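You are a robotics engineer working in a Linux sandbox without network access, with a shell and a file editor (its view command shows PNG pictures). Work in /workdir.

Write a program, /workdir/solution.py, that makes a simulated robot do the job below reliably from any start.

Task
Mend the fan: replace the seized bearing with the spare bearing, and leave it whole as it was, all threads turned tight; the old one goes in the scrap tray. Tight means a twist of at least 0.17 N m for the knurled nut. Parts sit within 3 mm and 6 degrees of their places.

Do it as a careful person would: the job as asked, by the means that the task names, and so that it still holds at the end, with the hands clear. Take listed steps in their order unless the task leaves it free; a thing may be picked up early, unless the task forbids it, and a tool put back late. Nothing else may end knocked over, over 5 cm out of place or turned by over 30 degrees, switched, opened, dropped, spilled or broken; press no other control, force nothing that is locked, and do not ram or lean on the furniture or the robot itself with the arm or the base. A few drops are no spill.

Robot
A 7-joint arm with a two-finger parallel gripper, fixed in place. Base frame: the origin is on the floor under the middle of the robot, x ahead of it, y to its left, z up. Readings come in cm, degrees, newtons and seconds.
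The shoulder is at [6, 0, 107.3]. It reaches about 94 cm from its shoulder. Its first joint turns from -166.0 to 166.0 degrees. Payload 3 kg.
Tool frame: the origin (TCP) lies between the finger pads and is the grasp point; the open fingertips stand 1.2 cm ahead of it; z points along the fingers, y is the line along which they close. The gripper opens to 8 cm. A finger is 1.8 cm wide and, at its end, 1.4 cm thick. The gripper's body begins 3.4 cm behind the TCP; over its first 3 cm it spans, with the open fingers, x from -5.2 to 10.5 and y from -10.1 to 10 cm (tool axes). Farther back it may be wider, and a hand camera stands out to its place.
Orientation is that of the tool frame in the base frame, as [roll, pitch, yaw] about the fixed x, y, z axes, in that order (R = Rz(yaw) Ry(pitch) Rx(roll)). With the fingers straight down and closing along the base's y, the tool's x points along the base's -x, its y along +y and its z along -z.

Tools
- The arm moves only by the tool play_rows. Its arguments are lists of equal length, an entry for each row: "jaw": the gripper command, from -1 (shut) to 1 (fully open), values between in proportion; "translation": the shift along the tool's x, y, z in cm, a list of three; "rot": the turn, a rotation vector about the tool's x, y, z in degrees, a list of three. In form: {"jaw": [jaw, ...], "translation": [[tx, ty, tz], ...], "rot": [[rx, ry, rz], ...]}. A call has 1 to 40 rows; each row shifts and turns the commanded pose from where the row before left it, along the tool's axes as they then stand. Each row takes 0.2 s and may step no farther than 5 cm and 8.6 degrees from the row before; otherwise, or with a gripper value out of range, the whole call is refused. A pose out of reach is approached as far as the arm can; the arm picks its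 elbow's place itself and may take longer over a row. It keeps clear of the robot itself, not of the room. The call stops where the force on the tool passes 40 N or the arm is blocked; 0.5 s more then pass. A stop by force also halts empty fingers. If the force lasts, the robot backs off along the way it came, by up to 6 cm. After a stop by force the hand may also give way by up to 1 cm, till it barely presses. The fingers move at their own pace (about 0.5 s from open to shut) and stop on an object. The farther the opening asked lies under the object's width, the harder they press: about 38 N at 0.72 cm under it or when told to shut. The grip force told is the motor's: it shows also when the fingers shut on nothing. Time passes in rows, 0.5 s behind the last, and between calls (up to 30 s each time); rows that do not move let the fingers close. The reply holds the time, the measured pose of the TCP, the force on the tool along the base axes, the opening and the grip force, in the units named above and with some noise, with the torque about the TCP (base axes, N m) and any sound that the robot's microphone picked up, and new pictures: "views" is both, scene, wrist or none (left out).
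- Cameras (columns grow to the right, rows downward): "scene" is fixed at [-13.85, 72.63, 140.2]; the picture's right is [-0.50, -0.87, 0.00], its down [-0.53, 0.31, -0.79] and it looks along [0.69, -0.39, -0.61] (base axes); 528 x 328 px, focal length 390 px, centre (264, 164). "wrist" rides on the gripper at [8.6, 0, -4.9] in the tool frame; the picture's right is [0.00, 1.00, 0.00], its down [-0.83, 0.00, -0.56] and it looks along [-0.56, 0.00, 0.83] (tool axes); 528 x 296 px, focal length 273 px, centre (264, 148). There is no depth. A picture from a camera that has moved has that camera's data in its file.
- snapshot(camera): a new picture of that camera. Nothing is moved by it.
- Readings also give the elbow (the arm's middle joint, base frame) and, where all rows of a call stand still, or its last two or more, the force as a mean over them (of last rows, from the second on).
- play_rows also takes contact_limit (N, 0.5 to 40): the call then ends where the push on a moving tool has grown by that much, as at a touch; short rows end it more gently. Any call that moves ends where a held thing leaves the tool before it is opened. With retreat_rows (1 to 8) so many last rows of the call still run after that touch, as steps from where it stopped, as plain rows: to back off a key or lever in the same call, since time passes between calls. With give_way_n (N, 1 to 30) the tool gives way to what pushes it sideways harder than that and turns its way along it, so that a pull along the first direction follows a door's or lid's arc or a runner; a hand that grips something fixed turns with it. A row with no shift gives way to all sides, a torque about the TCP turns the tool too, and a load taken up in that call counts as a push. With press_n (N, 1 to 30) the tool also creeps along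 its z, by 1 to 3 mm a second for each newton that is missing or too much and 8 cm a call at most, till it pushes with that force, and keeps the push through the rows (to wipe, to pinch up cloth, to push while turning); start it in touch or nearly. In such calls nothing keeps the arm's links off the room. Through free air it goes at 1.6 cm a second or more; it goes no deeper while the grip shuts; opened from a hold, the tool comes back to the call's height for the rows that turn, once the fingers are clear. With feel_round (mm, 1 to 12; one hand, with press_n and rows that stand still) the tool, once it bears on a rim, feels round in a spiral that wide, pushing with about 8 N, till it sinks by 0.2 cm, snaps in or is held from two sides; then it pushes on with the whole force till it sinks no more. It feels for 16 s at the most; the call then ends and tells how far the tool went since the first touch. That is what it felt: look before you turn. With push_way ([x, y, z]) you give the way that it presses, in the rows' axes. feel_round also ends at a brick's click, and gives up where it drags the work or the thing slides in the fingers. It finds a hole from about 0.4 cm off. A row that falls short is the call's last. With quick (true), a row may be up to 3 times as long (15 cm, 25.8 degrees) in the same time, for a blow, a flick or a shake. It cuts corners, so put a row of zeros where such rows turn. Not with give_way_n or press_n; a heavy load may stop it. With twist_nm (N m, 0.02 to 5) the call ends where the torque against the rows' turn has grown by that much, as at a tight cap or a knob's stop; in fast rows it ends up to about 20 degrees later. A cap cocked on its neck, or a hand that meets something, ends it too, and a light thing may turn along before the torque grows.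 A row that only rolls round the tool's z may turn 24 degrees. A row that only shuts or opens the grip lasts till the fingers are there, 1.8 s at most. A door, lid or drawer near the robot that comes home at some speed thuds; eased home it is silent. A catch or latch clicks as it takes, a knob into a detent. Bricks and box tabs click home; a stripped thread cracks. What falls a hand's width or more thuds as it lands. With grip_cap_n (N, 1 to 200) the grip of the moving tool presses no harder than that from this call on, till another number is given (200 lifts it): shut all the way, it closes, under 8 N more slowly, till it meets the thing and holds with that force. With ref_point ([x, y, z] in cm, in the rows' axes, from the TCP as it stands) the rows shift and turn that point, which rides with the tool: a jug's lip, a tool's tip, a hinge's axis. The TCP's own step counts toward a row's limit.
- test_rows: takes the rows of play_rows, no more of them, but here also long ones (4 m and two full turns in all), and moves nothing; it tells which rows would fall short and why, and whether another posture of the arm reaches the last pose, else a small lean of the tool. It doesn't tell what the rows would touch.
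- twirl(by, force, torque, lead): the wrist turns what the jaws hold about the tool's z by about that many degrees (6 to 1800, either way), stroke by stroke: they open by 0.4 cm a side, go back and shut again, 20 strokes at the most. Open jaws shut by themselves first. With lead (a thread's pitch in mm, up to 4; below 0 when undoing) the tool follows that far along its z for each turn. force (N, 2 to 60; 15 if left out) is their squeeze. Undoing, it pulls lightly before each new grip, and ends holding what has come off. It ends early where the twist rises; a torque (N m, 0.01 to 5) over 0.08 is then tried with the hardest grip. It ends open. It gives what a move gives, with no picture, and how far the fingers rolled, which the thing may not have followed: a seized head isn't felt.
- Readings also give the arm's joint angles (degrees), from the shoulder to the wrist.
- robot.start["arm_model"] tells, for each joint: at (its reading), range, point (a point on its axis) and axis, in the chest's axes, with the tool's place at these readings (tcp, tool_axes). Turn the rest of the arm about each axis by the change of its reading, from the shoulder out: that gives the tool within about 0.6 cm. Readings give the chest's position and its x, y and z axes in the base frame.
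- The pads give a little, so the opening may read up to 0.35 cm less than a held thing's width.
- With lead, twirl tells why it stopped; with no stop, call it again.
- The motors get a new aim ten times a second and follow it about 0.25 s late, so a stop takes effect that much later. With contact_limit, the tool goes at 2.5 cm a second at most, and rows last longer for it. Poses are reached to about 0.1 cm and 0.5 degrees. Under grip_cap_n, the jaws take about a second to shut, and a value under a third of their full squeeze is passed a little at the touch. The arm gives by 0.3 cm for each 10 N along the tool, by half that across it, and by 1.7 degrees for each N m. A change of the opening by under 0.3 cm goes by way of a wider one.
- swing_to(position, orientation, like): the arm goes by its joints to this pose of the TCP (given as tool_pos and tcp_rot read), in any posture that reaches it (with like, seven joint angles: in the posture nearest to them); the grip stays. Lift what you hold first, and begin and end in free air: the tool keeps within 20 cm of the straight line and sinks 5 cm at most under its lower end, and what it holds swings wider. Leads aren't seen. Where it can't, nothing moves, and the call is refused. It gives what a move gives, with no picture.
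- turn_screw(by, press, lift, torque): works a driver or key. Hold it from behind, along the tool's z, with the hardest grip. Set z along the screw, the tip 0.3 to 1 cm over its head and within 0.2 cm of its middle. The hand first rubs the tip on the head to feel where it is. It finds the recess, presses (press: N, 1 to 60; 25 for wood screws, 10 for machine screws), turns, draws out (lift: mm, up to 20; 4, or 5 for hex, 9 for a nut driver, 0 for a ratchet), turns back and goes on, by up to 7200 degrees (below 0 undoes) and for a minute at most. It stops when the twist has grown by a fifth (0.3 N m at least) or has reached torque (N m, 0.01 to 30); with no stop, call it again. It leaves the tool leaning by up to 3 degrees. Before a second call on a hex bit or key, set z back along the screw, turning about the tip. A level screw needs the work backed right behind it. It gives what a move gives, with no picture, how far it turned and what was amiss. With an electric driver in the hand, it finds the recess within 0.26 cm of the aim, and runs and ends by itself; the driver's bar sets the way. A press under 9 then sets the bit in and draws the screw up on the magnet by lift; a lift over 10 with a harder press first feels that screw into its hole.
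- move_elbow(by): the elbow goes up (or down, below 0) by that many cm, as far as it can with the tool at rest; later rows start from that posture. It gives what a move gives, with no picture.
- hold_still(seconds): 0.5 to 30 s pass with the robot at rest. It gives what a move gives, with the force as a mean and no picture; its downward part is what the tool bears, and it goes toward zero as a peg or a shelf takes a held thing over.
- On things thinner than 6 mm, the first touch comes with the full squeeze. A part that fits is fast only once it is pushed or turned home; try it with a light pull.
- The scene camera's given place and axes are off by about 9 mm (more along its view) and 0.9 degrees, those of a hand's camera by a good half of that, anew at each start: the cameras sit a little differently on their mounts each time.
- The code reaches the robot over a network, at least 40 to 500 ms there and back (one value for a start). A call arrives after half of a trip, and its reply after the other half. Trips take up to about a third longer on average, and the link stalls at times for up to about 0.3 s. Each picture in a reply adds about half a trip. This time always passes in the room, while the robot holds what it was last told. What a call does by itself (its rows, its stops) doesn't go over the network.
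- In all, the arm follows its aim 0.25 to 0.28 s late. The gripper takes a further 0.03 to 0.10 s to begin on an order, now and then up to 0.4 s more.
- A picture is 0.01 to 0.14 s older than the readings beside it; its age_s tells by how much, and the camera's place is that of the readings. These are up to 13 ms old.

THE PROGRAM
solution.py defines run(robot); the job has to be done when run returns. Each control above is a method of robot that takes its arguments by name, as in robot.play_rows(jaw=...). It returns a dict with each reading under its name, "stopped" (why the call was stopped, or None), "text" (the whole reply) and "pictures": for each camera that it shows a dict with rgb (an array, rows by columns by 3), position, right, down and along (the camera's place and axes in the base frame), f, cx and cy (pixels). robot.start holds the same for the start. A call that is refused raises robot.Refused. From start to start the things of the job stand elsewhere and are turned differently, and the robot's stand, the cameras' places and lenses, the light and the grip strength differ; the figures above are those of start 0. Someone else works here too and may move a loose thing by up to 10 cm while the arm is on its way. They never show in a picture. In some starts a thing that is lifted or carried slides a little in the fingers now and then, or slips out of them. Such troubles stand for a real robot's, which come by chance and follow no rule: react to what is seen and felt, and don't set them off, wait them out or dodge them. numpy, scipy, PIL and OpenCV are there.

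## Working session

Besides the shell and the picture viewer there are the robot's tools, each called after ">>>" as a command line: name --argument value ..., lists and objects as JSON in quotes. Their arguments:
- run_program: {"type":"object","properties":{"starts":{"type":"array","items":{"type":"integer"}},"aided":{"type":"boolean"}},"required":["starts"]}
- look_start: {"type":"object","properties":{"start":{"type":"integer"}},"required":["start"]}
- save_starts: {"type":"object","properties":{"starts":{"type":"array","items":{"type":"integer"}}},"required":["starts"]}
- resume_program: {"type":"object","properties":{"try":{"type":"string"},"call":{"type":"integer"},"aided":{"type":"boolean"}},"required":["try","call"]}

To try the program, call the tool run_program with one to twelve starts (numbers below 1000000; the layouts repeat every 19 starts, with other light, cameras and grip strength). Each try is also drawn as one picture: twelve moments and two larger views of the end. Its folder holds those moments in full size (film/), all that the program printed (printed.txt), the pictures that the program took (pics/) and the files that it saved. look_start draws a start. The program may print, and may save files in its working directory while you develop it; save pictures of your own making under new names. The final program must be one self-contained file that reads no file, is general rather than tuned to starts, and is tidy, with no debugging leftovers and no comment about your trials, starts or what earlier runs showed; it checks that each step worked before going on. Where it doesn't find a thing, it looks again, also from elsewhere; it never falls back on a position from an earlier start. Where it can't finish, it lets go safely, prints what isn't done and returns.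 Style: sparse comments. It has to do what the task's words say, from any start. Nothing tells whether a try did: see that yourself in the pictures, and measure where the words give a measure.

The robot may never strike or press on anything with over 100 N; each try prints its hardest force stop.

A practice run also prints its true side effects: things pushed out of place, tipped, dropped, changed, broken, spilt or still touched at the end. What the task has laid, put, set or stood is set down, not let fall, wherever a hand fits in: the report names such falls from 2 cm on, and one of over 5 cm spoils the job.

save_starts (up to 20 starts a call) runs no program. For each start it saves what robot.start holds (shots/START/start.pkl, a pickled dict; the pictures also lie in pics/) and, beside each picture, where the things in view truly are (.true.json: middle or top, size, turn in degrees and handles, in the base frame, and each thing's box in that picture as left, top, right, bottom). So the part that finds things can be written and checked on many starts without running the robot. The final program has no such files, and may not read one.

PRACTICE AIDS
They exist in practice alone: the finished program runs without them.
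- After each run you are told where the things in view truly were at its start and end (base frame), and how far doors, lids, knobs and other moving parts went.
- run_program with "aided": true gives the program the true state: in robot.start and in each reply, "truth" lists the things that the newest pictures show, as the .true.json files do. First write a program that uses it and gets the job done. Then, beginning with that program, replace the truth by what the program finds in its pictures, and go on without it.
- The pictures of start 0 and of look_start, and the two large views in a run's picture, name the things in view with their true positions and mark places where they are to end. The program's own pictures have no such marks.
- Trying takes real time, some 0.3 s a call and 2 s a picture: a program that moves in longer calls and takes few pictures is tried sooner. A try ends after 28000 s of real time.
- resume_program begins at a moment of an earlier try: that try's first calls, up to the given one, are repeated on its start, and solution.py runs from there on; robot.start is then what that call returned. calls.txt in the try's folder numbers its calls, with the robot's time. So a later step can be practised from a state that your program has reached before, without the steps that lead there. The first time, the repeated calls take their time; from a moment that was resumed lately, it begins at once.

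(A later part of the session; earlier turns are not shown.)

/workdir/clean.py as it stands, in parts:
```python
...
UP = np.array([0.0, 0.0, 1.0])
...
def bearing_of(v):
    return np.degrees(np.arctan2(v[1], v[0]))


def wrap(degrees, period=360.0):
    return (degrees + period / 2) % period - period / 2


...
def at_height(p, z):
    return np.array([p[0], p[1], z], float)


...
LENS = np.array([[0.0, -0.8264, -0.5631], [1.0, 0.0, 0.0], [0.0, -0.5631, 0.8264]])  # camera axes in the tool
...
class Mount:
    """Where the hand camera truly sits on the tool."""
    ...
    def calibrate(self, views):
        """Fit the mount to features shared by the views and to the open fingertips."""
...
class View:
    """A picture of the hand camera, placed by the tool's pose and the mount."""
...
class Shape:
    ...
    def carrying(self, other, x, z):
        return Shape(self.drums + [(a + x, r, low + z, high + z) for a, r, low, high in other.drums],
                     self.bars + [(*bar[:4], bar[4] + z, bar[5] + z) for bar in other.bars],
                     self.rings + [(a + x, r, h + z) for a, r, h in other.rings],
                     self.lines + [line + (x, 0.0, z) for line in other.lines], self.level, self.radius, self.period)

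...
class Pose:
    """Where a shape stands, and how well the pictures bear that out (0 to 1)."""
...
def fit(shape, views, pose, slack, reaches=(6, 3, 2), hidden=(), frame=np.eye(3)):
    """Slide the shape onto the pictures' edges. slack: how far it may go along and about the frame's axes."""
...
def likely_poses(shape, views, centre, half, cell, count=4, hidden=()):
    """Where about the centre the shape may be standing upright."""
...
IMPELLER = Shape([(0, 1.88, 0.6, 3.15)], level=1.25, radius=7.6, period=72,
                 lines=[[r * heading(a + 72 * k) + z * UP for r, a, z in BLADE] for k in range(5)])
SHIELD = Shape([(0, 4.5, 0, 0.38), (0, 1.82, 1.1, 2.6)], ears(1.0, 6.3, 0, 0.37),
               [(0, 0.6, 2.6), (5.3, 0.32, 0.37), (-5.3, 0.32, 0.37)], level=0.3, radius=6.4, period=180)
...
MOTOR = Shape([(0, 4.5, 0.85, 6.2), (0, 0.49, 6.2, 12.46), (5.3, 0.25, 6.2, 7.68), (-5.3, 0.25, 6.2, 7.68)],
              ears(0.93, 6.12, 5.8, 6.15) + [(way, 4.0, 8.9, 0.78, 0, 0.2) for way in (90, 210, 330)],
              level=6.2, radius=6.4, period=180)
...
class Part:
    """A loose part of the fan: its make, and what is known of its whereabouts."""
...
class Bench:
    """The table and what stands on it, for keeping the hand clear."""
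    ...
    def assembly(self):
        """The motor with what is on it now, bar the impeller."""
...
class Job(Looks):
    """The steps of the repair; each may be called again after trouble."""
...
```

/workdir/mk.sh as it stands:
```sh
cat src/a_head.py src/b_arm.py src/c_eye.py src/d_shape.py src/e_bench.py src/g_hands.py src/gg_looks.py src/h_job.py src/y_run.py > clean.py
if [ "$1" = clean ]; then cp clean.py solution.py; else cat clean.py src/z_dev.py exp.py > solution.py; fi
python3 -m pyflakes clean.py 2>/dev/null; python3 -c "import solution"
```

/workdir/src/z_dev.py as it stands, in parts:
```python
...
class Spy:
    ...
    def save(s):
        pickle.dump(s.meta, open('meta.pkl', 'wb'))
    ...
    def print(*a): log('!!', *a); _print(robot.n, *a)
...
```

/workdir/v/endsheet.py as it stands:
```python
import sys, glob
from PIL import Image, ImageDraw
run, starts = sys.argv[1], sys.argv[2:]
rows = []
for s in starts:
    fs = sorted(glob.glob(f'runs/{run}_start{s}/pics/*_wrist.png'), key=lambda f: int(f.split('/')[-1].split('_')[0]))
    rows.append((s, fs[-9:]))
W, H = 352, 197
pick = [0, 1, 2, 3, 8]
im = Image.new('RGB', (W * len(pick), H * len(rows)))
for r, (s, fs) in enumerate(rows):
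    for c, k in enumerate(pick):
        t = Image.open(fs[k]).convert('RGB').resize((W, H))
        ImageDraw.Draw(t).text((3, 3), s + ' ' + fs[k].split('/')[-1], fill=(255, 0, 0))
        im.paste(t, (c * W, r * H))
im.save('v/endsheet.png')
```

View /workdir/runs/039_start157/film.png

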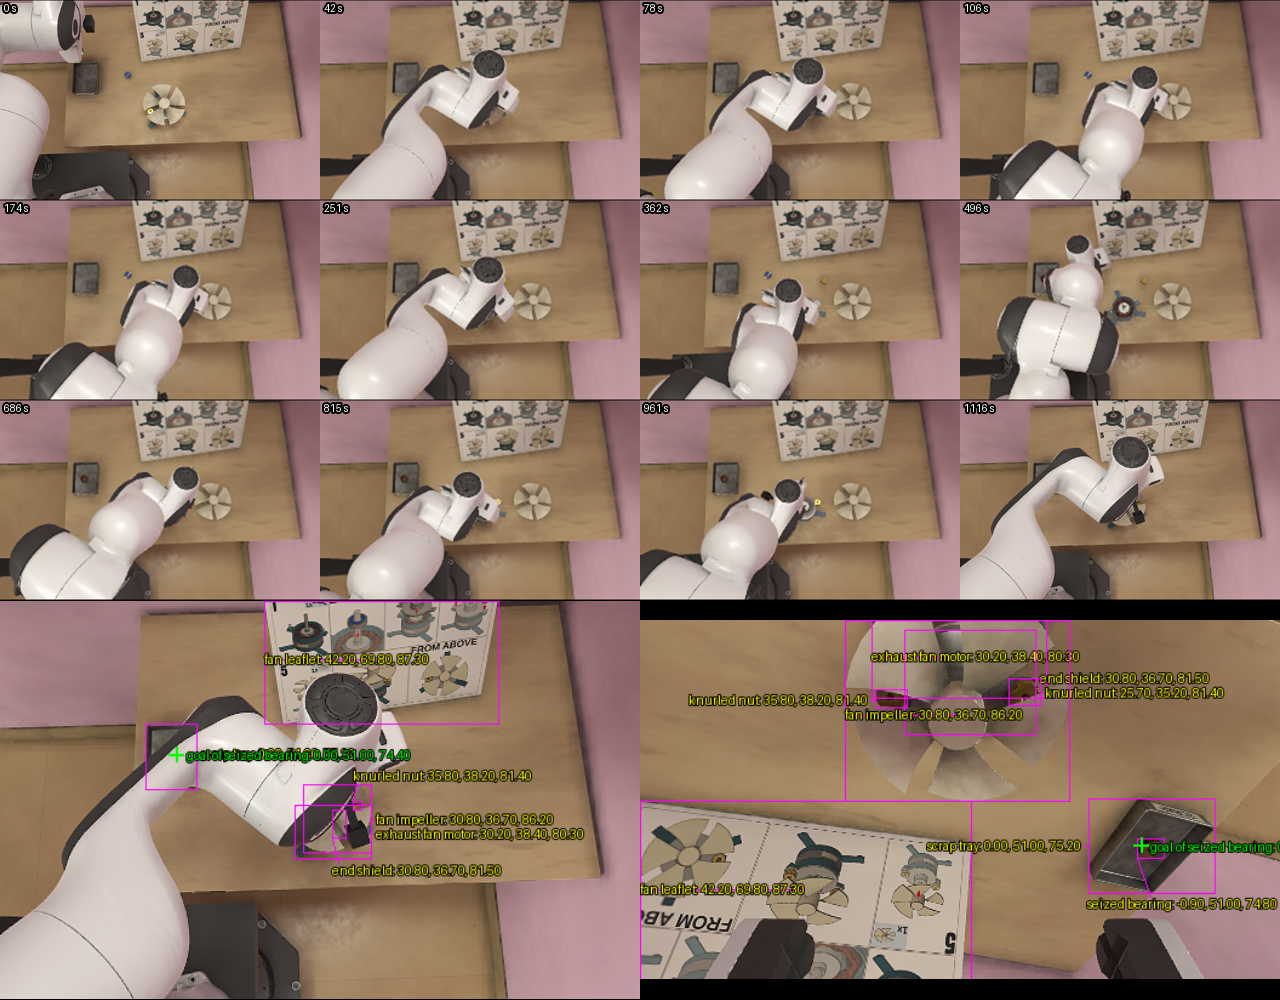

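```bash
cd /workdir && ls runs/039_start157/pics | grep png | tr '\n' ' '; echo; tail -75 runs/039_start157/calls.txt | awk '{printf "%s:%s ", $1, $2}'; echo; cat src/z_dev.py
```

```text
000_scene.png 000_wrist.png 001_wrist.png 002_wrist.png 003_wrist.png 004_wrist.png 006_wrist.png 007_wrist.png 008_wrist.png 010_wrist.png 011_wrist.png 012_wrist.png 014_wrist.png 015_wrist.png 016_wrist.png 018_wrist.png 021_wrist.png 022_wrist.png 043_wrist.png 045_wrist.png 048_wrist.png 049_wrist.png 124_wrist.png 126_wrist.png 190_wrist.png 191_wrist.png 209_wrist.png 210_wrist.png 221_wrist.png 227_wrist.png 229_wrist.png 240_wrist.png 244_wrist.png 262_wrist.png 263_wrist.png 285_wrist.png 286_wrist.png 289_wrist.png 300_wrist.png 303_wrist.png 309_wrist.png 310_wrist.png 314_wrist.png 325_wrist.png 328_wrist.png 378_wrist.png 379_wrist.png 382_wrist.png 388_wrist.png 391_wrist.png 503_wrist.png 504_wrist.png 507_wrist.png 518_wrist.png 521_wrist.png 554_wrist.png 555_wrist.png 
429:907.2 430:917.7 431:928.5 432:939.1 433:950.4 434:961.2 435:972.5 436:983.5 437:994.5 438:998.6 439:1003.6 440:1009.4 441:1015.1 442:1020.3 443:1023.5 444:1024.3 445:1025.1 446:1025.9 447:1026.8 448:1028.5 449:1030.9 450:1032.2 451:1035.1 452:1036.4 453:1039.9 454:1040.9 455:1041.8 456:1046.2 457:1049.0 458:1049.8 459:1050.7 460:1051.5 461:1052.3 462:1053.1 463:1053.9 464:1055.9 465:1056.7 466:1058.5 467:1060.3 468:1065.8 469:1066.7 470:1067.5 471:1068.9 472:1069.7 473:1070.5 474:1071.3 475:1072.2 476:1073.0 477:1073.8 478:1076.0 479:1077.4 480:1078.2 481:1079.8 482:1081.2 483:1082.0 484:1084.0 485:1085.4 486:1086.2 487:1087.8 488:1090.5 489:1091.9 490:1093.3 491:1094.7 492:1096.2 493:1097.6 494:1099.0 495:1100.4 496:1101.8 497:1103.2 498:1104.5 499:1105.7 500:1110.3 501:1113.2 502:1114.6 503:1116.0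 


import pickle, time, sys, traceback, copy
np.set_printoptions(precision=2, suppress=True, linewidth=170)
def log(*a):
    with open('log.txt', 'a') as f: f.write(' '.join(map(str, a)) + '\n')
def short(r):
    drop = ('joint angles', 'elbow', 'chest', 'joints allow', 'wrist_force' if 'mean force' in r else '@')
    t = ' | '.join(l for l in r['text'].split('\n') if not l.startswith(drop))
    for x, y in (('tool_pos', 'p'), ('tcp_rot', 'r'), ('mean force', 'F'), ('wrist_force', 'f'), ('grip_width', 'w'), ('grasp_force', 'g'), ('moment', 'M'), ('time', 't'), ("; the commanded pose now lies on the row's line, as far along as the tool got", ''), ('the force on the tool changed by as much as was asked', 'TOUCH')): t = t.replace(x, y)
    return t
def stack():
    f = sys._getframe(2); out = []
    while f and len(out) < 9:
        n = f.f_code.co_name
        if n not in ('call', 'note', 'play', 'move', 'go', 'travel', 'look', 'shift', '<listcomp>', '<lambda>', 'run', 'snap', 'glance') and 'Job' in globals() and any(n in vars(c) for c in (Job, Looks, Hands)): out.append(n)
        f = f.f_back
    return '<'.join(out[:3])
class Spy:
    def __init__(s, robot):
        s.state = lambda: None; s._r = robot; s.start = robot.start; s.Refused = robot.Refused; s.n = 0; s.meta = []; s.last = ''; s.note(robot.start)
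    def note(s, r):
        if 'wrist' in (r.get('pictures') or {}):
            s.meta.append(dict(state=s.state(), n=s.n, tag=stack(), cam={k: v for k, v in r['pictures']['wrist'].items() if k != 'rgb'}, png=cv2.imencode('.png', r['pictures']['wrist']['rgb'])[1], reply={k: v for k, v in r.items() if k not in ('pictures', 'arm_model')}))
    def __getattr__(s, name):
        def call(**k):
            st = stack()
            if st != s.last: log('>', st); s.last = st
            r = getattr(s._r, name)(**k); s.n += 1
            if name == 'test_rows': log(s.n, 'test', r['text'][:200].replace('\n', ' | ')); return r
            s.note(r)
            o = {a: b for a, b in k.items() if a not in ('jaw', 'translation', 'rot', 'ref_point') and not (isinstance(b, str) and b == 'none')}
            log(s.n, len(k.get('jaw', ())), o or '', short(r), '#%d' % (len(s.meta) - 1) if 'wrist' in (r.get('pictures') or {}) else '')
            return r
        return call
    def save(s):
        pickle.dump(s.meta, open('meta.pkl', 'wb'))
def _pose(p): return None if p is None else (np.array(p.p), np.array(p.R), float(p.score))
def _dump(job):
    b = job.bench
    return dict(mount=job.mount.x.copy(), table=b.table, motor=_pose(b.motor), tray=_pose(b.tray), board=b.board and dict(vars(b.board)), edges=b.edges,
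                parts=[dict(place=p.place, pose=_pose(p.pose), in_hand=_pose(p.in_hand), home_turn=p.home_turn, held_at=p.held_at) for p in b.parts])
def _restore(job, d):
    b = job.bench; P = lambda t: None if t is None else Pose(*t)
    job.mount.x = np.array(d['mount']); b.table = d['table']; b.motor = P(d['motor']); b.tray = P(d['tray']); b.edges = d['edges']
    if d['board']: b.board = Board.__new__(Board); vars(b.board).update(d['board'])
    for p, e in zip(b.parts, d['parts']): p.place, p.pose, p.in_hand, p.home_turn, p.held_at = e['place'], P(e['pose']), P(e['in_hand']), e['home_turn'], e['held_at']
def _fmt(x):
    if isinstance(x, Pose): return f'{x.p} t{x.turn:.1f} tilt{x.tilt:.0f} s{x.score:.2f}'
    if isinstance(x, Part): return f'{x.kind}/{x.place} {_fmt(x.pose)}' + (f' ih{x.in_hand.p} s' if x.place == 'hand' else '')
    if isinstance(x, list): return '[' + ', '.join(_fmt(y) for y in x[:4]) + ']'
    return f'{x:.2f}' if isinstance(x, float) else str(x)
def _trace(cls, name, show):
    f = getattr(cls, name)
    def w(self, *a, **k):
        t = time.time(); r = f(self, *a, **k); log('*', name, show(self, a, r), f'{time.time() - t:.0f}s' if time.time() - t > 5 else ''); return r
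    setattr(cls, name, w)
_trace(Looks, 'place_motor', lambda s, a, r: f'{r} {_fmt(s.bench.motor)}')
for _n in ('lift_of', 'see_part', 'see_held', 'look_closer', 'search', 'candidates'): _trace(Looks, _n, lambda s, a, r: f'{_fmt(r)} | {_fmt(a[0])}')
_trace(Looks, 'spot_impeller', lambda s, a, r: _fmt(r))
_trace(Looks, 'find_tray', lambda s, a, r: _fmt(s.bench.tray))
_trace(Looks, 'survey', lambda s, a, r: f'table {s.bench.table:.2f} mount {s.mount.x} spare {_fmt(s.spare)} edges {[(round(bearing_of(n)), round(o - n @ s.bench.motor.p[:2])) for n, o in s.bench.edges]} board {s.bench.board is not None}')
_trace(Job, 'bring', lambda s, a, r: _fmt(s.bench.motor))
_trace(Job, 'tighten', lambda s, a, r: f"{r} {s.arm.reply['moment']} {s.arm.stopped}")
_run, _Job, _print = run, Job, print
def run(robot):
    global Job, print
    robot = Spy(robot); keep = []
    def print(*a): log('!!', *a); _print(robot.n, *a)
    def make(r):
        global Job
        Job = _Job; job = _Job(r); robot.state = lambda: _dump(job); keep.append(job)
        if 'SETUP' in globals(): SETUP(job)
        return job
    Job = make
    try: _run(robot)
    except Exception: print(traceback.format_exc()[-900:])
    finally: robot.save()
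```

```bash
cd /workdir && cat > v/pics.py <<'EOF'
import sys
from PIL import Image, ImageDraw
d, ns = sys.argv[1], sys.argv[2:]
cols = 3 if len(ns) != 4 else 2
W, H = 528, 296
im = Image.new('RGB', (W * cols, H * -(-len(ns) // cols)))
for i, n in enumerate(ns):
    t = Image.open(f'runs/{d}/pics/{int(n):03d}_wrist.png').convert('RGB').resize((W, H))
    ImageDraw.Draw(t).text((3, 3), n, fill=(255, 0, 0))
    im.paste(t, (i % cols * W, i // cols * H))
im.save('v/pics.png')
EOF
python3 v/pics.py 039_start157 22 504 507 518 521 554 555 43 45; cat runs/039_start157/pics/521_wrist.json
```

```text
{"position": [39.32, 36.39, 97.36], "right": [-0.0744, -0.9972, -0.0001], "down": [-0.8223, 0.0613, 0.5658], "along": [-0.5642, 0.0421, -0.8246], "f": 273.3, "cx": 264.0, "cy": 148.0, "age_s": 0.048}
```

View /workdir/v/pics.png

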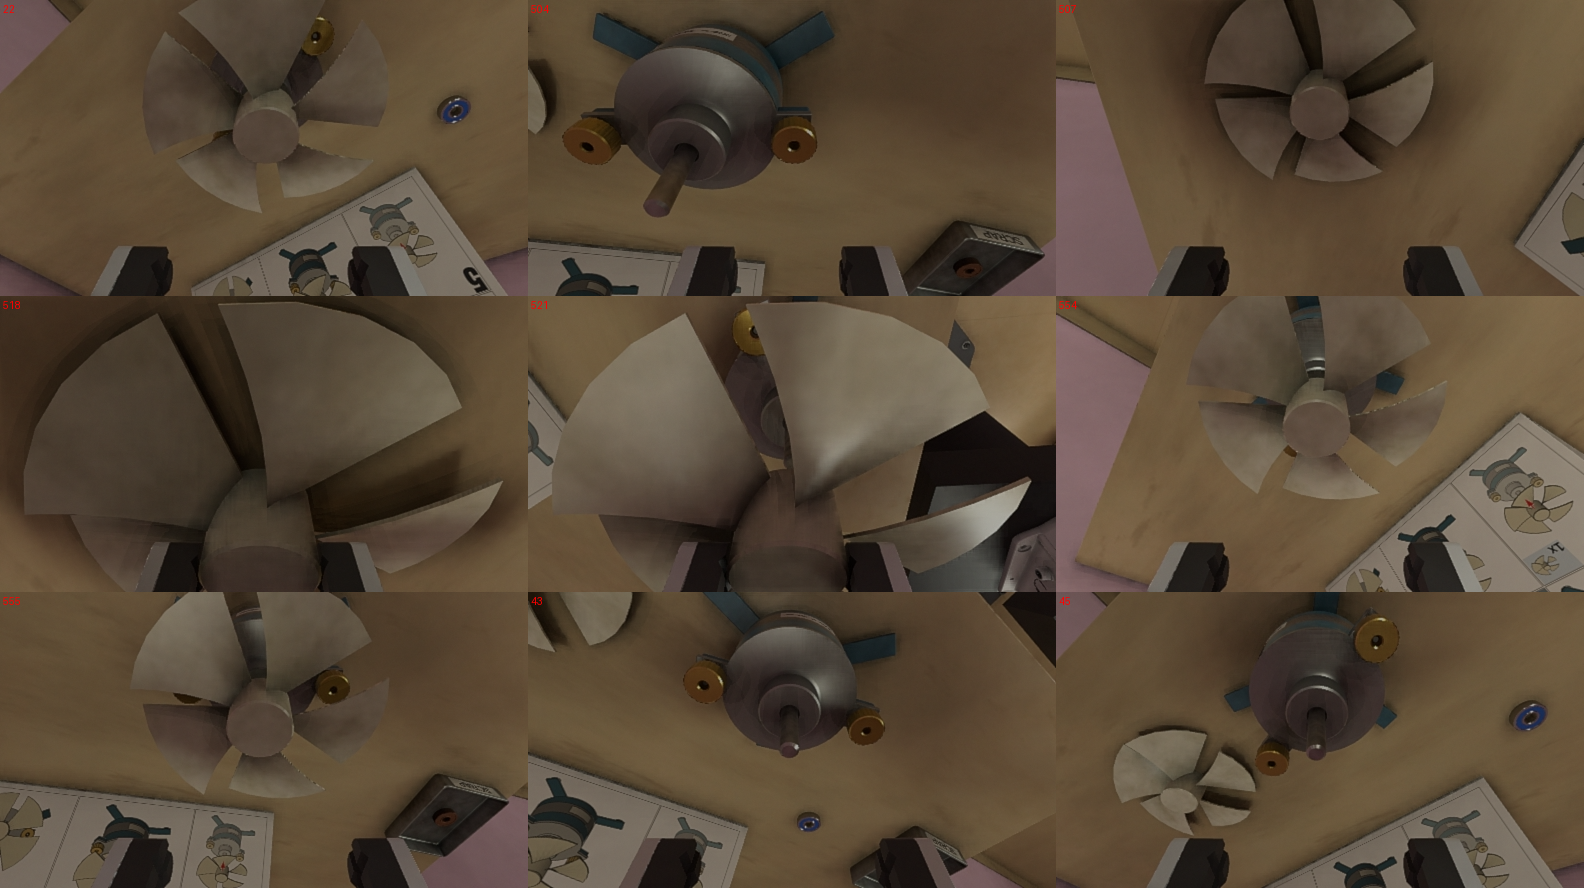

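```bash
cd /workdir && cp clean.py old/clean_039.py && sh mk.sh && cat lg.py | head -50
```

```text
import sys,re,glob
d=sorted(glob.glob(f'/workdir/runs/{sys.argv[1]}*' if '_' not in sys.argv[1] else f'/workdir/runs/{sys.argv[1]}'))[-1]
rng=len(sys.argv)>3 and sys.argv[2].isdigit()
a,b=(int(sys.argv[2]),int(sys.argv[3])) if rng else (0,-1)
n=0
for l in open(d+'/log.txt'):
    l=l.rstrip(); m=re.match(r'(\d+) ',l)
    if m: n=int(m.group(1))
    if not rng:
        if l.startswith('!!') or (l.startswith('*') and 'v' in sys.argv[2:]): print(n,l[:230])
        elif m and ('heard' in l or 'out of reach' in l or 'left the' in l or 'passed its limit' in l or 'blocked' in l): print(n,'  ',' '.join(re.findall(r'heard: [^|]*|out of reach.{0,90}|stopped[^|]*',l))[:140])
        continue
    if not a<=n<=b: continue
    if m:
        l=re.sub(r't: [\d.]+ \| ','',l)
        if 'r' not in sys.argv[4:]: l=re.sub(r'\| r: [^|]*','',l)
        if 'm' not in sys.argv[4:]: l=re.sub(r'\| M: [^|]*','',l)
        l=re.sub(r'\| stops so far[^|]*','',l); l=re.sub(r"'views': 'wrist'",'',l)
        for x,y in (("'contact_limit': ",'c'),("'grip_cap_n': ",'cap'),("'give_way_n': ",'gw'),("'twist_nm': ",'tw'),(' | ',' '),(', ',' '),('stopped in row','row'),(': ',''),(' (the readings are from after the stop)',''),('; the commanded pose is now the measured one','')): l=l.replace(x,y)
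    print(l[:190])
```

>>> run_program --starts '[157,152]' --aided false

```text
start 157: the program ran to its end; ended at 1089 s after 467 calls; force stops 0; side effects: none; picture: runs/040_start157/film.png
truly, at the start (base frame, cm): exhaust fan motor middle [30.2, 38.7, 80.3], turned 19.0 degrees; end shield middle [30.8, 36.9, 81.5], turned 19.0 degrees; spare bearing middle [16.8, 52.1, 74.4], turned 19.0 degrees; knurled nut middle [25.8, 35.2, 81.4], turned 19.0 degrees; knurled nut middle [35.8, 38.6, 81.4], turned 19.0 degrees; fan impeller middle [30.8, 36.9, 86.2], turned 19.0 degrees; tray top [0.0, 51.0, 74.4], turned 0.0 degrees; scrap tray middle [0.0, 51.0, 75.2], turned 0.0 degrees
truly, at the end (base frame, cm): exhaust fan motor middle [30.3, 38.6, 80.3], turned 18.0 degrees; end shield middle [30.9, 36.9, 81.5], turned 18.0 degrees; knurled nut middle [25.8, 35.3, 81.4], turned 30.0 degrees; knurled nut middle [35.9, 38.6, 81.4], turned -69.0 degrees; fan impeller middle [30.8, 36.9, 86.2], turned 18.0 degrees; seized bearing middle [-0.9, 50.9, 74.8], turned 90.0 degrees; tray top [0.0, 51.0, 74.4], turned 0.0 degrees; fan leaflet middle [42.2, 69.8, 87.3], turned 7.0 degrees; scrap tray middle [0.0, 51.0, 75.2], turned 0.0 degrees
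277 Trying to screw on the first nut: the fingers closed to 0.0 cm, not on the nut.
467 The fan is mended and the seized bearing lies in the scrap tray.

start 152: the program ran to its end; ended at 1056 s after 444 calls; force stops 0; side effects: none; picture: runs/040_start152/film.png
truly, at the start (base frame, cm): exhaust fan motor middle [55.0, 31.8, 80.3], turned 10.0 degrees; end shield middle [55.3, 30.0, 81.5], turned 10.0 degrees; spare bearing middle [46.1, 45.2, 74.4], turned 171.0 degrees; knurled nut middle [50.1, 29.1, 81.4], turned 10.0 degrees; knurled nut middle [60.5, 31.0, 81.4], turned 10.0 degrees; fan impeller middle [55.3, 30.0, 86.2], turned 10.0 degrees; tray top [32.5, 60.8, 74.4], turned -45.0 degrees; scrap tray middle [32.5, 60.8, 75.2], turned -45.0 degrees
truly, at the end (base frame, cm): exhaust fan motor middle [55.0, 31.7, 80.3], turned 9.0 degrees; end shield middle [55.2, 30.0, 81.5], turned 9.0 degrees; knurled nut middle [50.1, 29.1, 81.4], turned -55.0 degrees; fan impeller middle [55.3, 29.9, 86.2], turned 9.0 degrees; seized bearing middle [31.9, 61.3, 74.8], turned 31.0 degrees; tray top [32.5, 60.8, 74.4], turned -45.0 degrees; fan leaflet middle [65.2, 57.4, 87.3], turned -49.0 degrees
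444 The fan is mended and the seized bearing lies in the scrap tray.
```

```bash
cd /workdir && cat > v/off.py <<'EOF'
import sys, json, glob, os
sys.path.insert(0, '/workdir')
import numpy as np, cv2
from clean import *
np.set_printoptions(precision=2, suppress=True, linewidth=170)
def load(d, n, mount, width=8.0):
    j = json.load(open(f'/workdir/runs/{d}/pics/{n:03d}_wrist.json'))
    j['rgb'] = cv2.imread(f'/workdir/runs/{d}/pics/{n:03d}_wrist.png')[..., ::-1].copy()
    R = np.array([j['right'], j['down'], j['along']], float).T @ LENS.T
    p = np.array(j['position']) - R @ (8.6, 0, -4.93)
    return View({'pictures': {'wrist': j}, 'tool_pos': p, 'grip_width': width}, mount)
def nums(d):
    return sorted(int(os.path.basename(f).split('_')[0]) for f in glob.glob(f'/workdir/runs/{d}/pics/*_wrist.png'))
def yaw(v): return bearing_of(v.R[:, 0])
def fmt(x): return f'{x.p} t{x.turn:.1f} tilt{x.tilt:.0f} s{x.score:.2f}'
def setup(d):
    m = Mount(); ns = [n for n in nums(d) if n <= 19]
    vs = [load(d, n, m) for n in ns]
    m.calibrate(vs)
    return m, vs
EOF
cat > /tmp/a.py <<'EOF'
import sys; sys.path.insert(0,'/workdir/v')
from off import *
d='039_start157'
m,vs=setup(d); print(m.x)
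for n in nums(d):
    v=load(d,n,m); print(n,v.p,round(yaw(v),1), end=' | ')
print()
def imp(ns,c):
    views=[load(d,n,m,6.0) for n in ns]
    r=[fit(IMPELLER,views,Pose(c,a),(0.5,0.5,0.3,0,0,3)) for a in range(0,72,6)]
    return [fmt(x) for x in sorted(r,key=lambda x:-x.score)[:1]]
print('survey',imp([14,15,16],np.array([30.8,36.9,84.6])))
print('21,22',imp([21,22],np.array([30.8,36.9,84.6])))
print('554,555',imp([554,555],np.array([30.8,36.7,84.6])))
sh=MOTOR.carrying(SHIELD,0,6.2)
for ns in ([43,45],[48,49],[124,126],[190,191],[378,379],[503,504]):
    views=[load(d,n,m,3.5) for n in ns]
    print(ns,[fmt(fit(sh,views,Pose([30.8,36.9,74],a),(0.5,0.5,0,0,0,3))) for a in (19,199)])
EOF
python3 /tmp/a.py
```

```text
[ 8.15  0.15 -4.24 -0.29 -0.06  0.06]
0 [  6.53  53.16 107.85] -180.0 | 1 [ 14.6   49.49 120.16] -180.0 | 2 [ 14.6   49.39 120.35] -180.0 | 3 [ 14.7   49.25 120.35] -139.9 | 4 [ 14.53  49.36 120.36] -100.0 | 6 [ 14.61  49.28 120.26] -60.2 | 7 [ 14.74  49.35 120.27] -19.7 | 8 [ 27.08  31.89 118.6 ] -43.8 | 10 [ 26.92  31.53 118.71] -83.7 | 11 [ 27.15  31.65 118.62] -123.9 | 12 [ 27.08  31.63 118.69] -163.6 | 14 [ 27.05  31.74 118.59] 155.9 | 15 [ 26.84  37.88 104.  ] 171.4 | 16 [ 28.42  33.79 104.17] -123.8 | 18 [ 33.01  33.82 104.2 ] -59.1 | 21 [30.57 37.16 96.4 ] -53.6 | 22 [30.88 36.85 96.59] -123.8 | 43 [30.75 37.1  93.1 ] -53.9 | 45 [30.7  37.06 92.94] -123.9 | 48 [30.81 37.08 93.05] -121.9 | 49 [26.18 34.18 89.54] 168.3 | 124 [30.85 37.11 92.96] -136.8 | 126 [25.73 35.4  89.48] 153.7 | 190 [30.83 36.98 93.03] -142.3 | 191 [30.95 36.86 93.07] -72.4 | 209 [30.92 36.91 93.21] -142.5 | 210 [30.74 36.96 92.84] -72.5 | 221 [ 9.08 46.79 89.07] -24.6 | 227 [ 0.16 50.97 86.  ] -0.0 | 229 [16.79 52.27 82.52] -71.9 | 240 [16.79 52.21 75.4 ] -71.8 | 244 [30.9  36.92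 92.52] -72.7 | 262 [30.78 36.8  93.08] -143.0 | 263 [30.85 36.96 93.  ] -72.5 | 285 [30.69 36.84 93.08] -142.8 | 286 [30.79 36.93 92.95] -72.3 | 289 [12.98 38.37 88.29] -69.4 | 300 [12.89 38.26 77.08] -69.4 | 303 [30.81 36.77 92.26] -72.4 | 309 [30.73 36.96 92.85] -142.7 | 310 [30.83 36.98 92.87] -72.6 | 314 [39.78 48.86 82.8 ] 15.1 | 325 [39.61 48.91 75.74] 15.1 | 328 [35.87 38.62 88.09] -117.6 | 378 [30.79 37.1  92.92] -142.9 | 379 [35.83 38.47 89.53] -73.0 | 382 [22.1  48.82 82.77] 161.8 | 388 [21.91 48.76 75.85] 161.8 | 391 [25.67 35.39 88.09] -118.1 | 503 [30.91 36.82 93.05] -143.3 | 504 [25.74 35.64 89.56] -73.5 | 507 [50.5  39.97 88.33] -171.5 | 518 [50.32 40.13 77.49] -171.5 | 521 [30.73 37.03 92.46] -4.3 | 554 [30.69 36.96 96.49] -143.3 | 555 [30.66 36.68 96.43] -72.9 | 
survey ['[30.74 37.05 84.55] t18.5 tilt0 s0.71']
21,22 ['[30.74 37.05 84.56] t18.4 tilt0 s0.64']
554,555 ['[30.69 36.82 84.57] t37.7 tilt0 s0.63']
[43, 45] ['[30.74 37.06 74.  ] t18.3 tilt0 s0.47', '[30.74 37.06 74.  ] t-160.8 tilt0 s0.42']
[48, 49] ['[30.77 37.07 74.  ] t18.8 tilt0 s0.47', '[30.76 37.07 74.  ] t-161.1 tilt0 s0.40']
[124, 126] ['[30.88 36.96 74.  ] t17.5 tilt0 s0.48', '[30.87 36.96 74.  ] t-162.4 tilt0 s0.40']
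[190, 191] ['[30.79 36.9  74.  ] t17.5 tilt0 s0.55', '[30.8  36.89 74.  ] t-162.3 tilt0 s0.51']
[378, 379] ['[30.85 36.99 74.  ] t16.7 tilt0 s0.50', '[30.85 36.99 74.  ] t-163.1 tilt0 s0.46']
[503, 504] ['[30.71 36.85 74.  ] t16.9 tilt0 s0.45', '[30.71 36.85 74.  ] t-163.5 tilt0 s0.41']
```

```bash
cd /workdir && cat > /tmp/a.py <<'EOF'
import sys,time; sys.path.insert(0,'/workdir/v')
from off import *
d='039_start157'
m,vs=setup(d)
job=Job.__new__(Job)
parts=[Part('impeller'),Part('end shield'),Part('nut',1),Part('nut',-1),Part('seized bearing')]
parts[0].place='table'
b=Bench(parts); shape=b.assembly()
views=[load(d,n,m,6.0) for n in (43,45)]
c=np.array([30.74,37.05,73.96])
gs=likely_poses(shape,views,c,12.0,0.3,3)
for g in gs: print(fmt(g),[fmt(fit(shape,views,Pose(g.p,g.turn+f),(0.5,0.5,0,0,0,3))) for f in (0,180)])
t=time.time()
r=[fit(shape,views,Pose(c,a),(0.5,0.5,0,0,0,3)) for a in range(0,360,10)]
print(time.time()-t)
print([(round(x.turn),round(x.score,2)) for x in r])
d='039_start152'
m,vs=setup(d); print(m.x)
for n in nums(d):
    v=load(d,n,m); print(n,v.p,round(yaw(v),1), end=' | ')
EOF
python3 /tmp/a.py
```

```text
[30.64 37.25 73.96] t32.2 tilt0 s0.26 ['[30.74 37.07 73.96] t32.4 tilt0 s0.35', '[30.74 37.07 73.96] t-147.3 tilt0 s0.36']
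[38.74 40.85 73.96] t64.5 tilt0 s0.11 ['[38.7  40.84 73.96] t64.1 tilt0 s0.08', '[38.75 40.82 73.96] t-116.6 tilt0 s0.08']
[40.54 35.15 73.96] t104.7 tilt0 s0.11 ['[40.49 35.11 73.96] t102.9 tilt0 s0.06', '[40.5  35.13 73.96] t-77.1 tilt0 s0.05']
2.7843449115753174
[(0, np.float64(0.34)), (12, np.float64(0.37)), (18, np.float64(0.55)), (32, np.float64(0.35)), (42, np.float64(0.34)), (51, np.float64(0.36)), (59, np.float64(0.34)), (69, np.float64(0.34)), (82, np.float64(0.31)), (90, np.float64(0.32)), (97, np.float64(0.33)), (108, np.float64(0.34)), (121, np.float64(0.36)), (130, np.float64(0.35)), (138, np.float64(0.38)), (152, np.float64(0.34)), (158, np.float64(0.35)), (170, np.float64(0.35)), (180, np.float64(0.35)), (-166, np.float64(0.4)), (-161, np.float64(0.52)), (-152, np.float64(0.37)), (-137, np.float64(0.37)), (-129, np.float64(0.38)), (-120, np.float64(0.35)), (-111, np.float64(0.34)), (-102, np.float64(0.37)), (-88, np.float64(0.32)), (-82, np.float64(0.32)), (-68, np.float64(0.33)), (-59, np.float64(0.33)), (-50, np.float64(0.34)), (-38, np.float64(0.32)), (-30, np.float64(0.33)), (-23, np.float64(0.34)), (-10, np.float64(0.34))]
[ 7.81  0.17 -4.38 -0.22  0.17 -0.18]
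0 [  9.31  42.8  108.41] 179.9 | 1 [ 13.56  42.47 120.11] 179.9 | 2 [ 13.57  42.24 120.45] 179.9 | 3 [ 13.71  42.21 120.23] -140.0 | 4 [ 13.54  42.27 120.32] -99.9 | 6 [ 13.63  42.31 120.31] -60.2 | 7 [ 13.64  42.29 120.35] -20.2 | 8 [ 46.77  24.81 118.32] -68.8 | 10 [ 46.64  24.65 118.76] -109.0 | 11 [ 46.78  24.71 118.58] -148.5 | 12 [ 46.72  24.75 118.49] 171.0 | 14 [ 46.63  24.6  118.58] 131.5 | 15 [ 52.2   32.73 104.13] 145.0 | 16 [ 52.07  27.85 104.1 ] -148.9 | 18 [ 56.13  26.14 104.17] -82.3 | 21 [55.4  30.12 96.48] -78.9 | 22 [55.39 29.99 96.68] -148.9 | 47 [55.58 30.01 92.99] -78.5 | 49 [55.33 29.98 92.9 ] -149.0 | 52 [55.44 30.21 93.02] -144.7 | 53 [60.66 30.86 89.56] 145.0 | 133 [55.44 30.08 93.06] -144.6 | 135 [50.27 29.2  89.58] 145.1 | 202 [55.33 30.14 93.03] -150.5 | 203 [55.63 29.93 93.08] -80.0 | 222 [55.38 30.05 92.93] -150.1 | 223 [55.42 29.94 93.03] -80.1 | 239 [38.59 52.75 89.03] -53.2 | 241 [ 32.48  60.85 101.94] -53.7 | 242 [ 32.59  60.63 101.95] -143.3 | 247 [32.63 60.98 86.  ] -44.8 | 249 [46.28 45.   82.58] -141.8 | 259 [46.3  45.23 75.36] -141.8 | 262 [55.55 30.06 92.69] -80.2 | 274 [55.55 30.04 93.08] -150.0 | 275 [55.4 30.  93. ] -80.0 | 294 [55.47 29.94 92.97] -150.0 | 295 [55.45 30.08 92.93] -80.1 | 298 [34.63 40.57 88.22] -114.1 | 306 [34.54 40.63 77.1 ] -114.2 | 310 [55.58 30.12 92.28] -80.3 | 362 [42.16 43.49 88.19] -120.2 | 376 [42.27 43.59 88.18] -125.5 | 377 [ 42.27  43.52 101.87] 145.1 | 378 [ 42.24  43.53 101.99] -94.9 | 379 [ 42.21  43.52 102.03] 25.2 | 380 [35.69 33.81 93.39] -154.4 | 382 [35.47 35.17 93.42] 165.4 | 384 [37.76 34.74 88.07] -123.8 | 390 [37.74 34.69 77.11] -123.9 | 393 [55.71 30.22 92.28] -80.2 | 444 [41.64 43.65 88.16] -115.9 | 451 [41.76 43.67 77.14] -116.0 | 454 [55.65 30.06 92.18] -85.8 | 464 [55.5  30.15 93.01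] -150.1 | 465 [55.42 30.12 93.06] -79.8 | 469 [68.9  24.02 82.91] -69.2 | 480 [68.91 23.95 75.76] -69.2 | 483 [60.69 31.07 88.28] -124.7 | 518 [55.46 29.93 93.03] -150.2 | 519 [60.86 31.13 89.42] -80.1 | 522 [40.64 28.48 82.8 ] -160.3 | 534 [40.45 28.43 75.8 ] -160.3 | 537 [50.23 29.16 88.16] -125.5 | 580 [55.54 30.1  92.95] -149.1 | 581 [50.45 29.28 89.49] -79.6 | 584 [63.16 12.18 88.46] -158.7 | 596 [63.   12.1  77.41] -158.7 | 599 [55.62 29.78 92.36] -149.3 | 629 [55.66 29.97 96.61] -149.3 | 630 [55.47 29.93 96.4 ] -79.4 | 
```

```bash
cd /workdir && python3 v/pics.py 039_start152 298 306 310 384 390 393 444 451 454; cat > /tmp/a.py <<'EOF'
import sys,time; sys.path.insert(0,'/workdir/v')
from off import *
d='039_start152'
m,vs=setup(d)
for n,w in ((298,5.6),(306,3.7),(310,3.7),(362,5.6),(376,5.6),(384,5.6),(390,3.7),(393,3.7),(444,5.6),(451,3.7),(454,3.7)):
    v=load(d,n,m,w)
    c=v.p-3.15*UP if w<4 else at_height(v.p,74)
    r=[fit(SHIELD,[v],Pose(c,yaw(v)+90+a),(0.5,0.5,0.1,0,0,3),(10,5,3,2)) for a in range(-20,21,4)]
    r=sorted(r,key=lambda x:-x.score)
    print(n,v.p,round(yaw(v),1),[(round(wrap(x.turn-yaw(v)-90),1),round(float(x.score),2)) for x in r[:6]], (r[0].p-v.p)@v.R)
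EOF
python3 /tmp/a.py
```

```text
298 [34.63 40.57 88.22] -114.1 [(np.float64(-0.3), 0.7), (np.float64(-0.2), 0.69), (np.float64(-0.3), 0.69), (np.float64(-0.3), 0.69), (np.float64(-0.4), 0.69), (np.float64(19.3), 0.56)] [ 0.01  0.08 14.24]
306 [34.54 40.63 77.1 ] -114.2 [(np.float64(-0.3), 0.69), (np.float64(-0.3), 0.69), (np.float64(-0.3), 0.68), (np.float64(-5.6), 0.51), (np.float64(6.1), 0.51), (np.float64(21.8), 0.5)] [0.07 0.   3.09]
310 [55.58 30.12 92.28] -80.3 [(np.float64(-0.4), 0.62), (np.float64(-0.4), 0.62), (np.float64(-0.4), 0.62), (np.float64(3.0), 0.49), (np.float64(-14.4), 0.46), (np.float64(-7.5), 0.46)] [ 0.07 -0.    3.09]
362 [42.16 43.49 88.19] -120.2 [(np.float64(-5.0), 0.68), (np.float64(-5.0), 0.68), (np.float64(-5.0), 0.67), (np.float64(-4.9), 0.67), (np.float64(-5.0), 0.67), (np.float64(-9.4), 0.56)] [-0.16 -0.15 14.21]
376 [42.27 43.59 88.18] -125.5 [(np.float64(-3.9), 0.02), (np.float64(-3.5), 0.02), (np.float64(18.2), 0.02), (np.float64(16.5), 0.02), (np.float64(11.8), 0.02), (np.float64(-9.8), 0.02)] [-0.23 -0.07 14.18]
384 [37.76 34.74 88.07] -123.8 [(np.float64(0.3), 0.67), (np.float64(0.3), 0.67), (np.float64(0.2), 0.67), (np.float64(0.3), 0.66), (np.float64(-6.3), 0.54), (np.float64(-13.8), 0.53)] [ 0.07  0.03 14.08]
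390 [37.74 34.69 77.11] -123.9 [(np.float64(0.3), 0.68), (np.float64(0.3), 0.68), (np.float64(0.3), 0.68), (np.float64(6.1), 0.51), (np.float64(-22.8), 0.5), (np.float64(-6.7), 0.5)] [0.04 0.01 3.12]
393 [55.71 30.22 92.28] -80.2 [(np.float64(3.9), 0.6), (np.float64(3.9), 0.6), (np.float64(3.9), 0.6), (np.float64(7.2), 0.5), (np.float64(0.6), 0.47), (np.float64(14.8), 0.46)] [ 0.03 -0.    3.32]
444 [41.64 43.65 88.16] -115.9 [(np.float64(5.4), 0.7), (np.float64(5.4), 0.7), (np.float64(5.4), 0.7), (np.float64(5.4), 0.7), (np.float64(9.5), 0.57), (np.float64(1.1), 0.56)] [-0.06 -0.16 14.17]
451 [41.76 43.67 77.14] -116.0 [(np.float64(5.4), 0.69), (np.float64(5.4), 0.69), (np.float64(5.4), 0.69), (np.float64(8.8), 0.55), (np.float64(23.4), 0.51), (np.float64(-0.1), 0.51)] [-0.   -0.02  3.13]
454 [55.65 30.06 92.18] -85.8 [(np.float64(6.1), 0.56), (np.float64(6.1), 0.56), (np.float64(6.1), 0.56), (np.float64(6.1), 0.55), (np.float64(-17.4), 0.46), (np.float64(-17.2), 0.45)] [-0.01 -0.02  3.14]
```

View /workdir/v/pics.png

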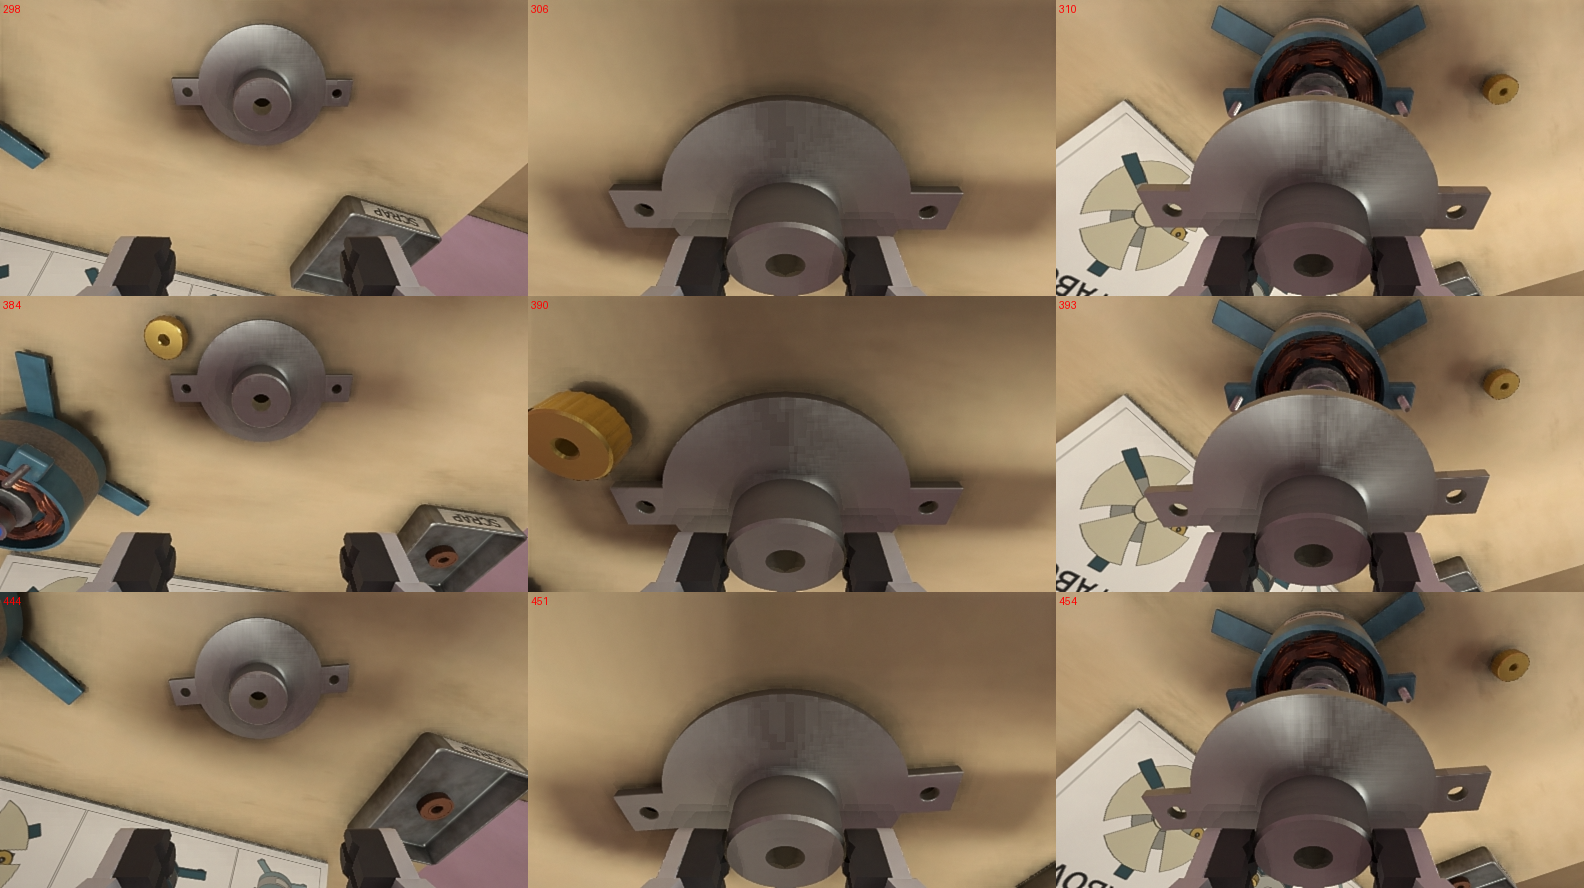

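```bash
cd /workdir && cat > /tmp/a.py <<'EOF'
import sys,time; sys.path.insert(0,'/workdir/v')
from off import *
d='039_start146'
m,vs=setup(d); print(m.x)
for n in nums(d):
    if n>380:
        v=load(d,n,m); print(n,v.p,round(yaw(v)), end=' | ')
print(nums('039_start153')[-12:])
EOF
python3 /tmp/a.py; python3 v/endsheet.py 039 150 153 154
```

```text
[ 8.41  0.14 -4.81 -0.24  0.37 -0.06]
398 [ 66.31  30.08 102.02] 2 | 399 [ 66.15  30.35 101.97] -118 | 401 [ 66.11  30.16 102.02] 122 | 402 [67.44 28.76 88.17] -39 | 403 [67.89 30.03 88.25] 1 | 426 [ 65.56  33.89 102.07] 125 | 427 [ 65.55  33.96 102.09] -115 | 428 [ 65.69  33.81 102.08] 5 | 429 [66.72 33.43 88.3 ] -21 | 430 [66.72 34.97 88.1 ] 19 | 452 [ 65.48  34.06 102.11] 125 | 453 [ 65.16  34.05 101.92] -115 | 454 [ 65.3   33.97 101.98] 5 | 455 [66.26 33.92 87.95] -19 | 456 [66.47 35.58 88.33] 21 | 477 [ 65.61  33.94 102.03] 125 | 478 [ 65.56  33.81 101.97] -116 | 479 [ 65.55  33.74 101.98] 5 | 480 [66.42 33.74 88.24] -20 | 481 [66.8  35.22 88.21] 20 | 504 [ 65.33  33.95 102.08] 125 | 506 [ 65.4   34.01 102.06] -115 | 507 [ 65.44  34.04 102.02] 5 | 508 [66.79 34.12 88.24] -20 | 509 [66.83 35.4  88.15] 20 | 529 [ 65.09  34.19 102.02] 125 | 531 [ 65.09  34.31 101.98] -115 | 533 [ 65.09  34.32 102.01] 5 | 534 [66.94 33.63 88.21] -21 | 535 [67.14 35.02 88.09] 19 | 537 [65.19 34.31 82.92] 0 | 545 [65.24 34.23 75.75] 0 | 548 [56.81 29.19 88.12] -141 | 590 [51.42 29.7  93.02] -166 | 591 [56.8  29.11 89.48] -96 | 594 [64.93 20.69 82.86] -61 | 606 [65.09 20.74 75.68] -61 | 610 [46.31 30.46 88.12] -142 | 662 [51.63 29.57 92.85] -168 | 663 [46.39 30.53 89.61] -98 | 666 [35.26 40.22 88.51] -124 | 674 [35.19 40.24 77.37] -124 | 677 [51.55 29.41 92.59] -157 | 709 [51.39 29.63 96.56] -168 | 710 [51.47 29.55 96.53] -97 | [474, 475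, 477, 484, 487, 529, 530, 533, 539, 542, 572, 573]
```

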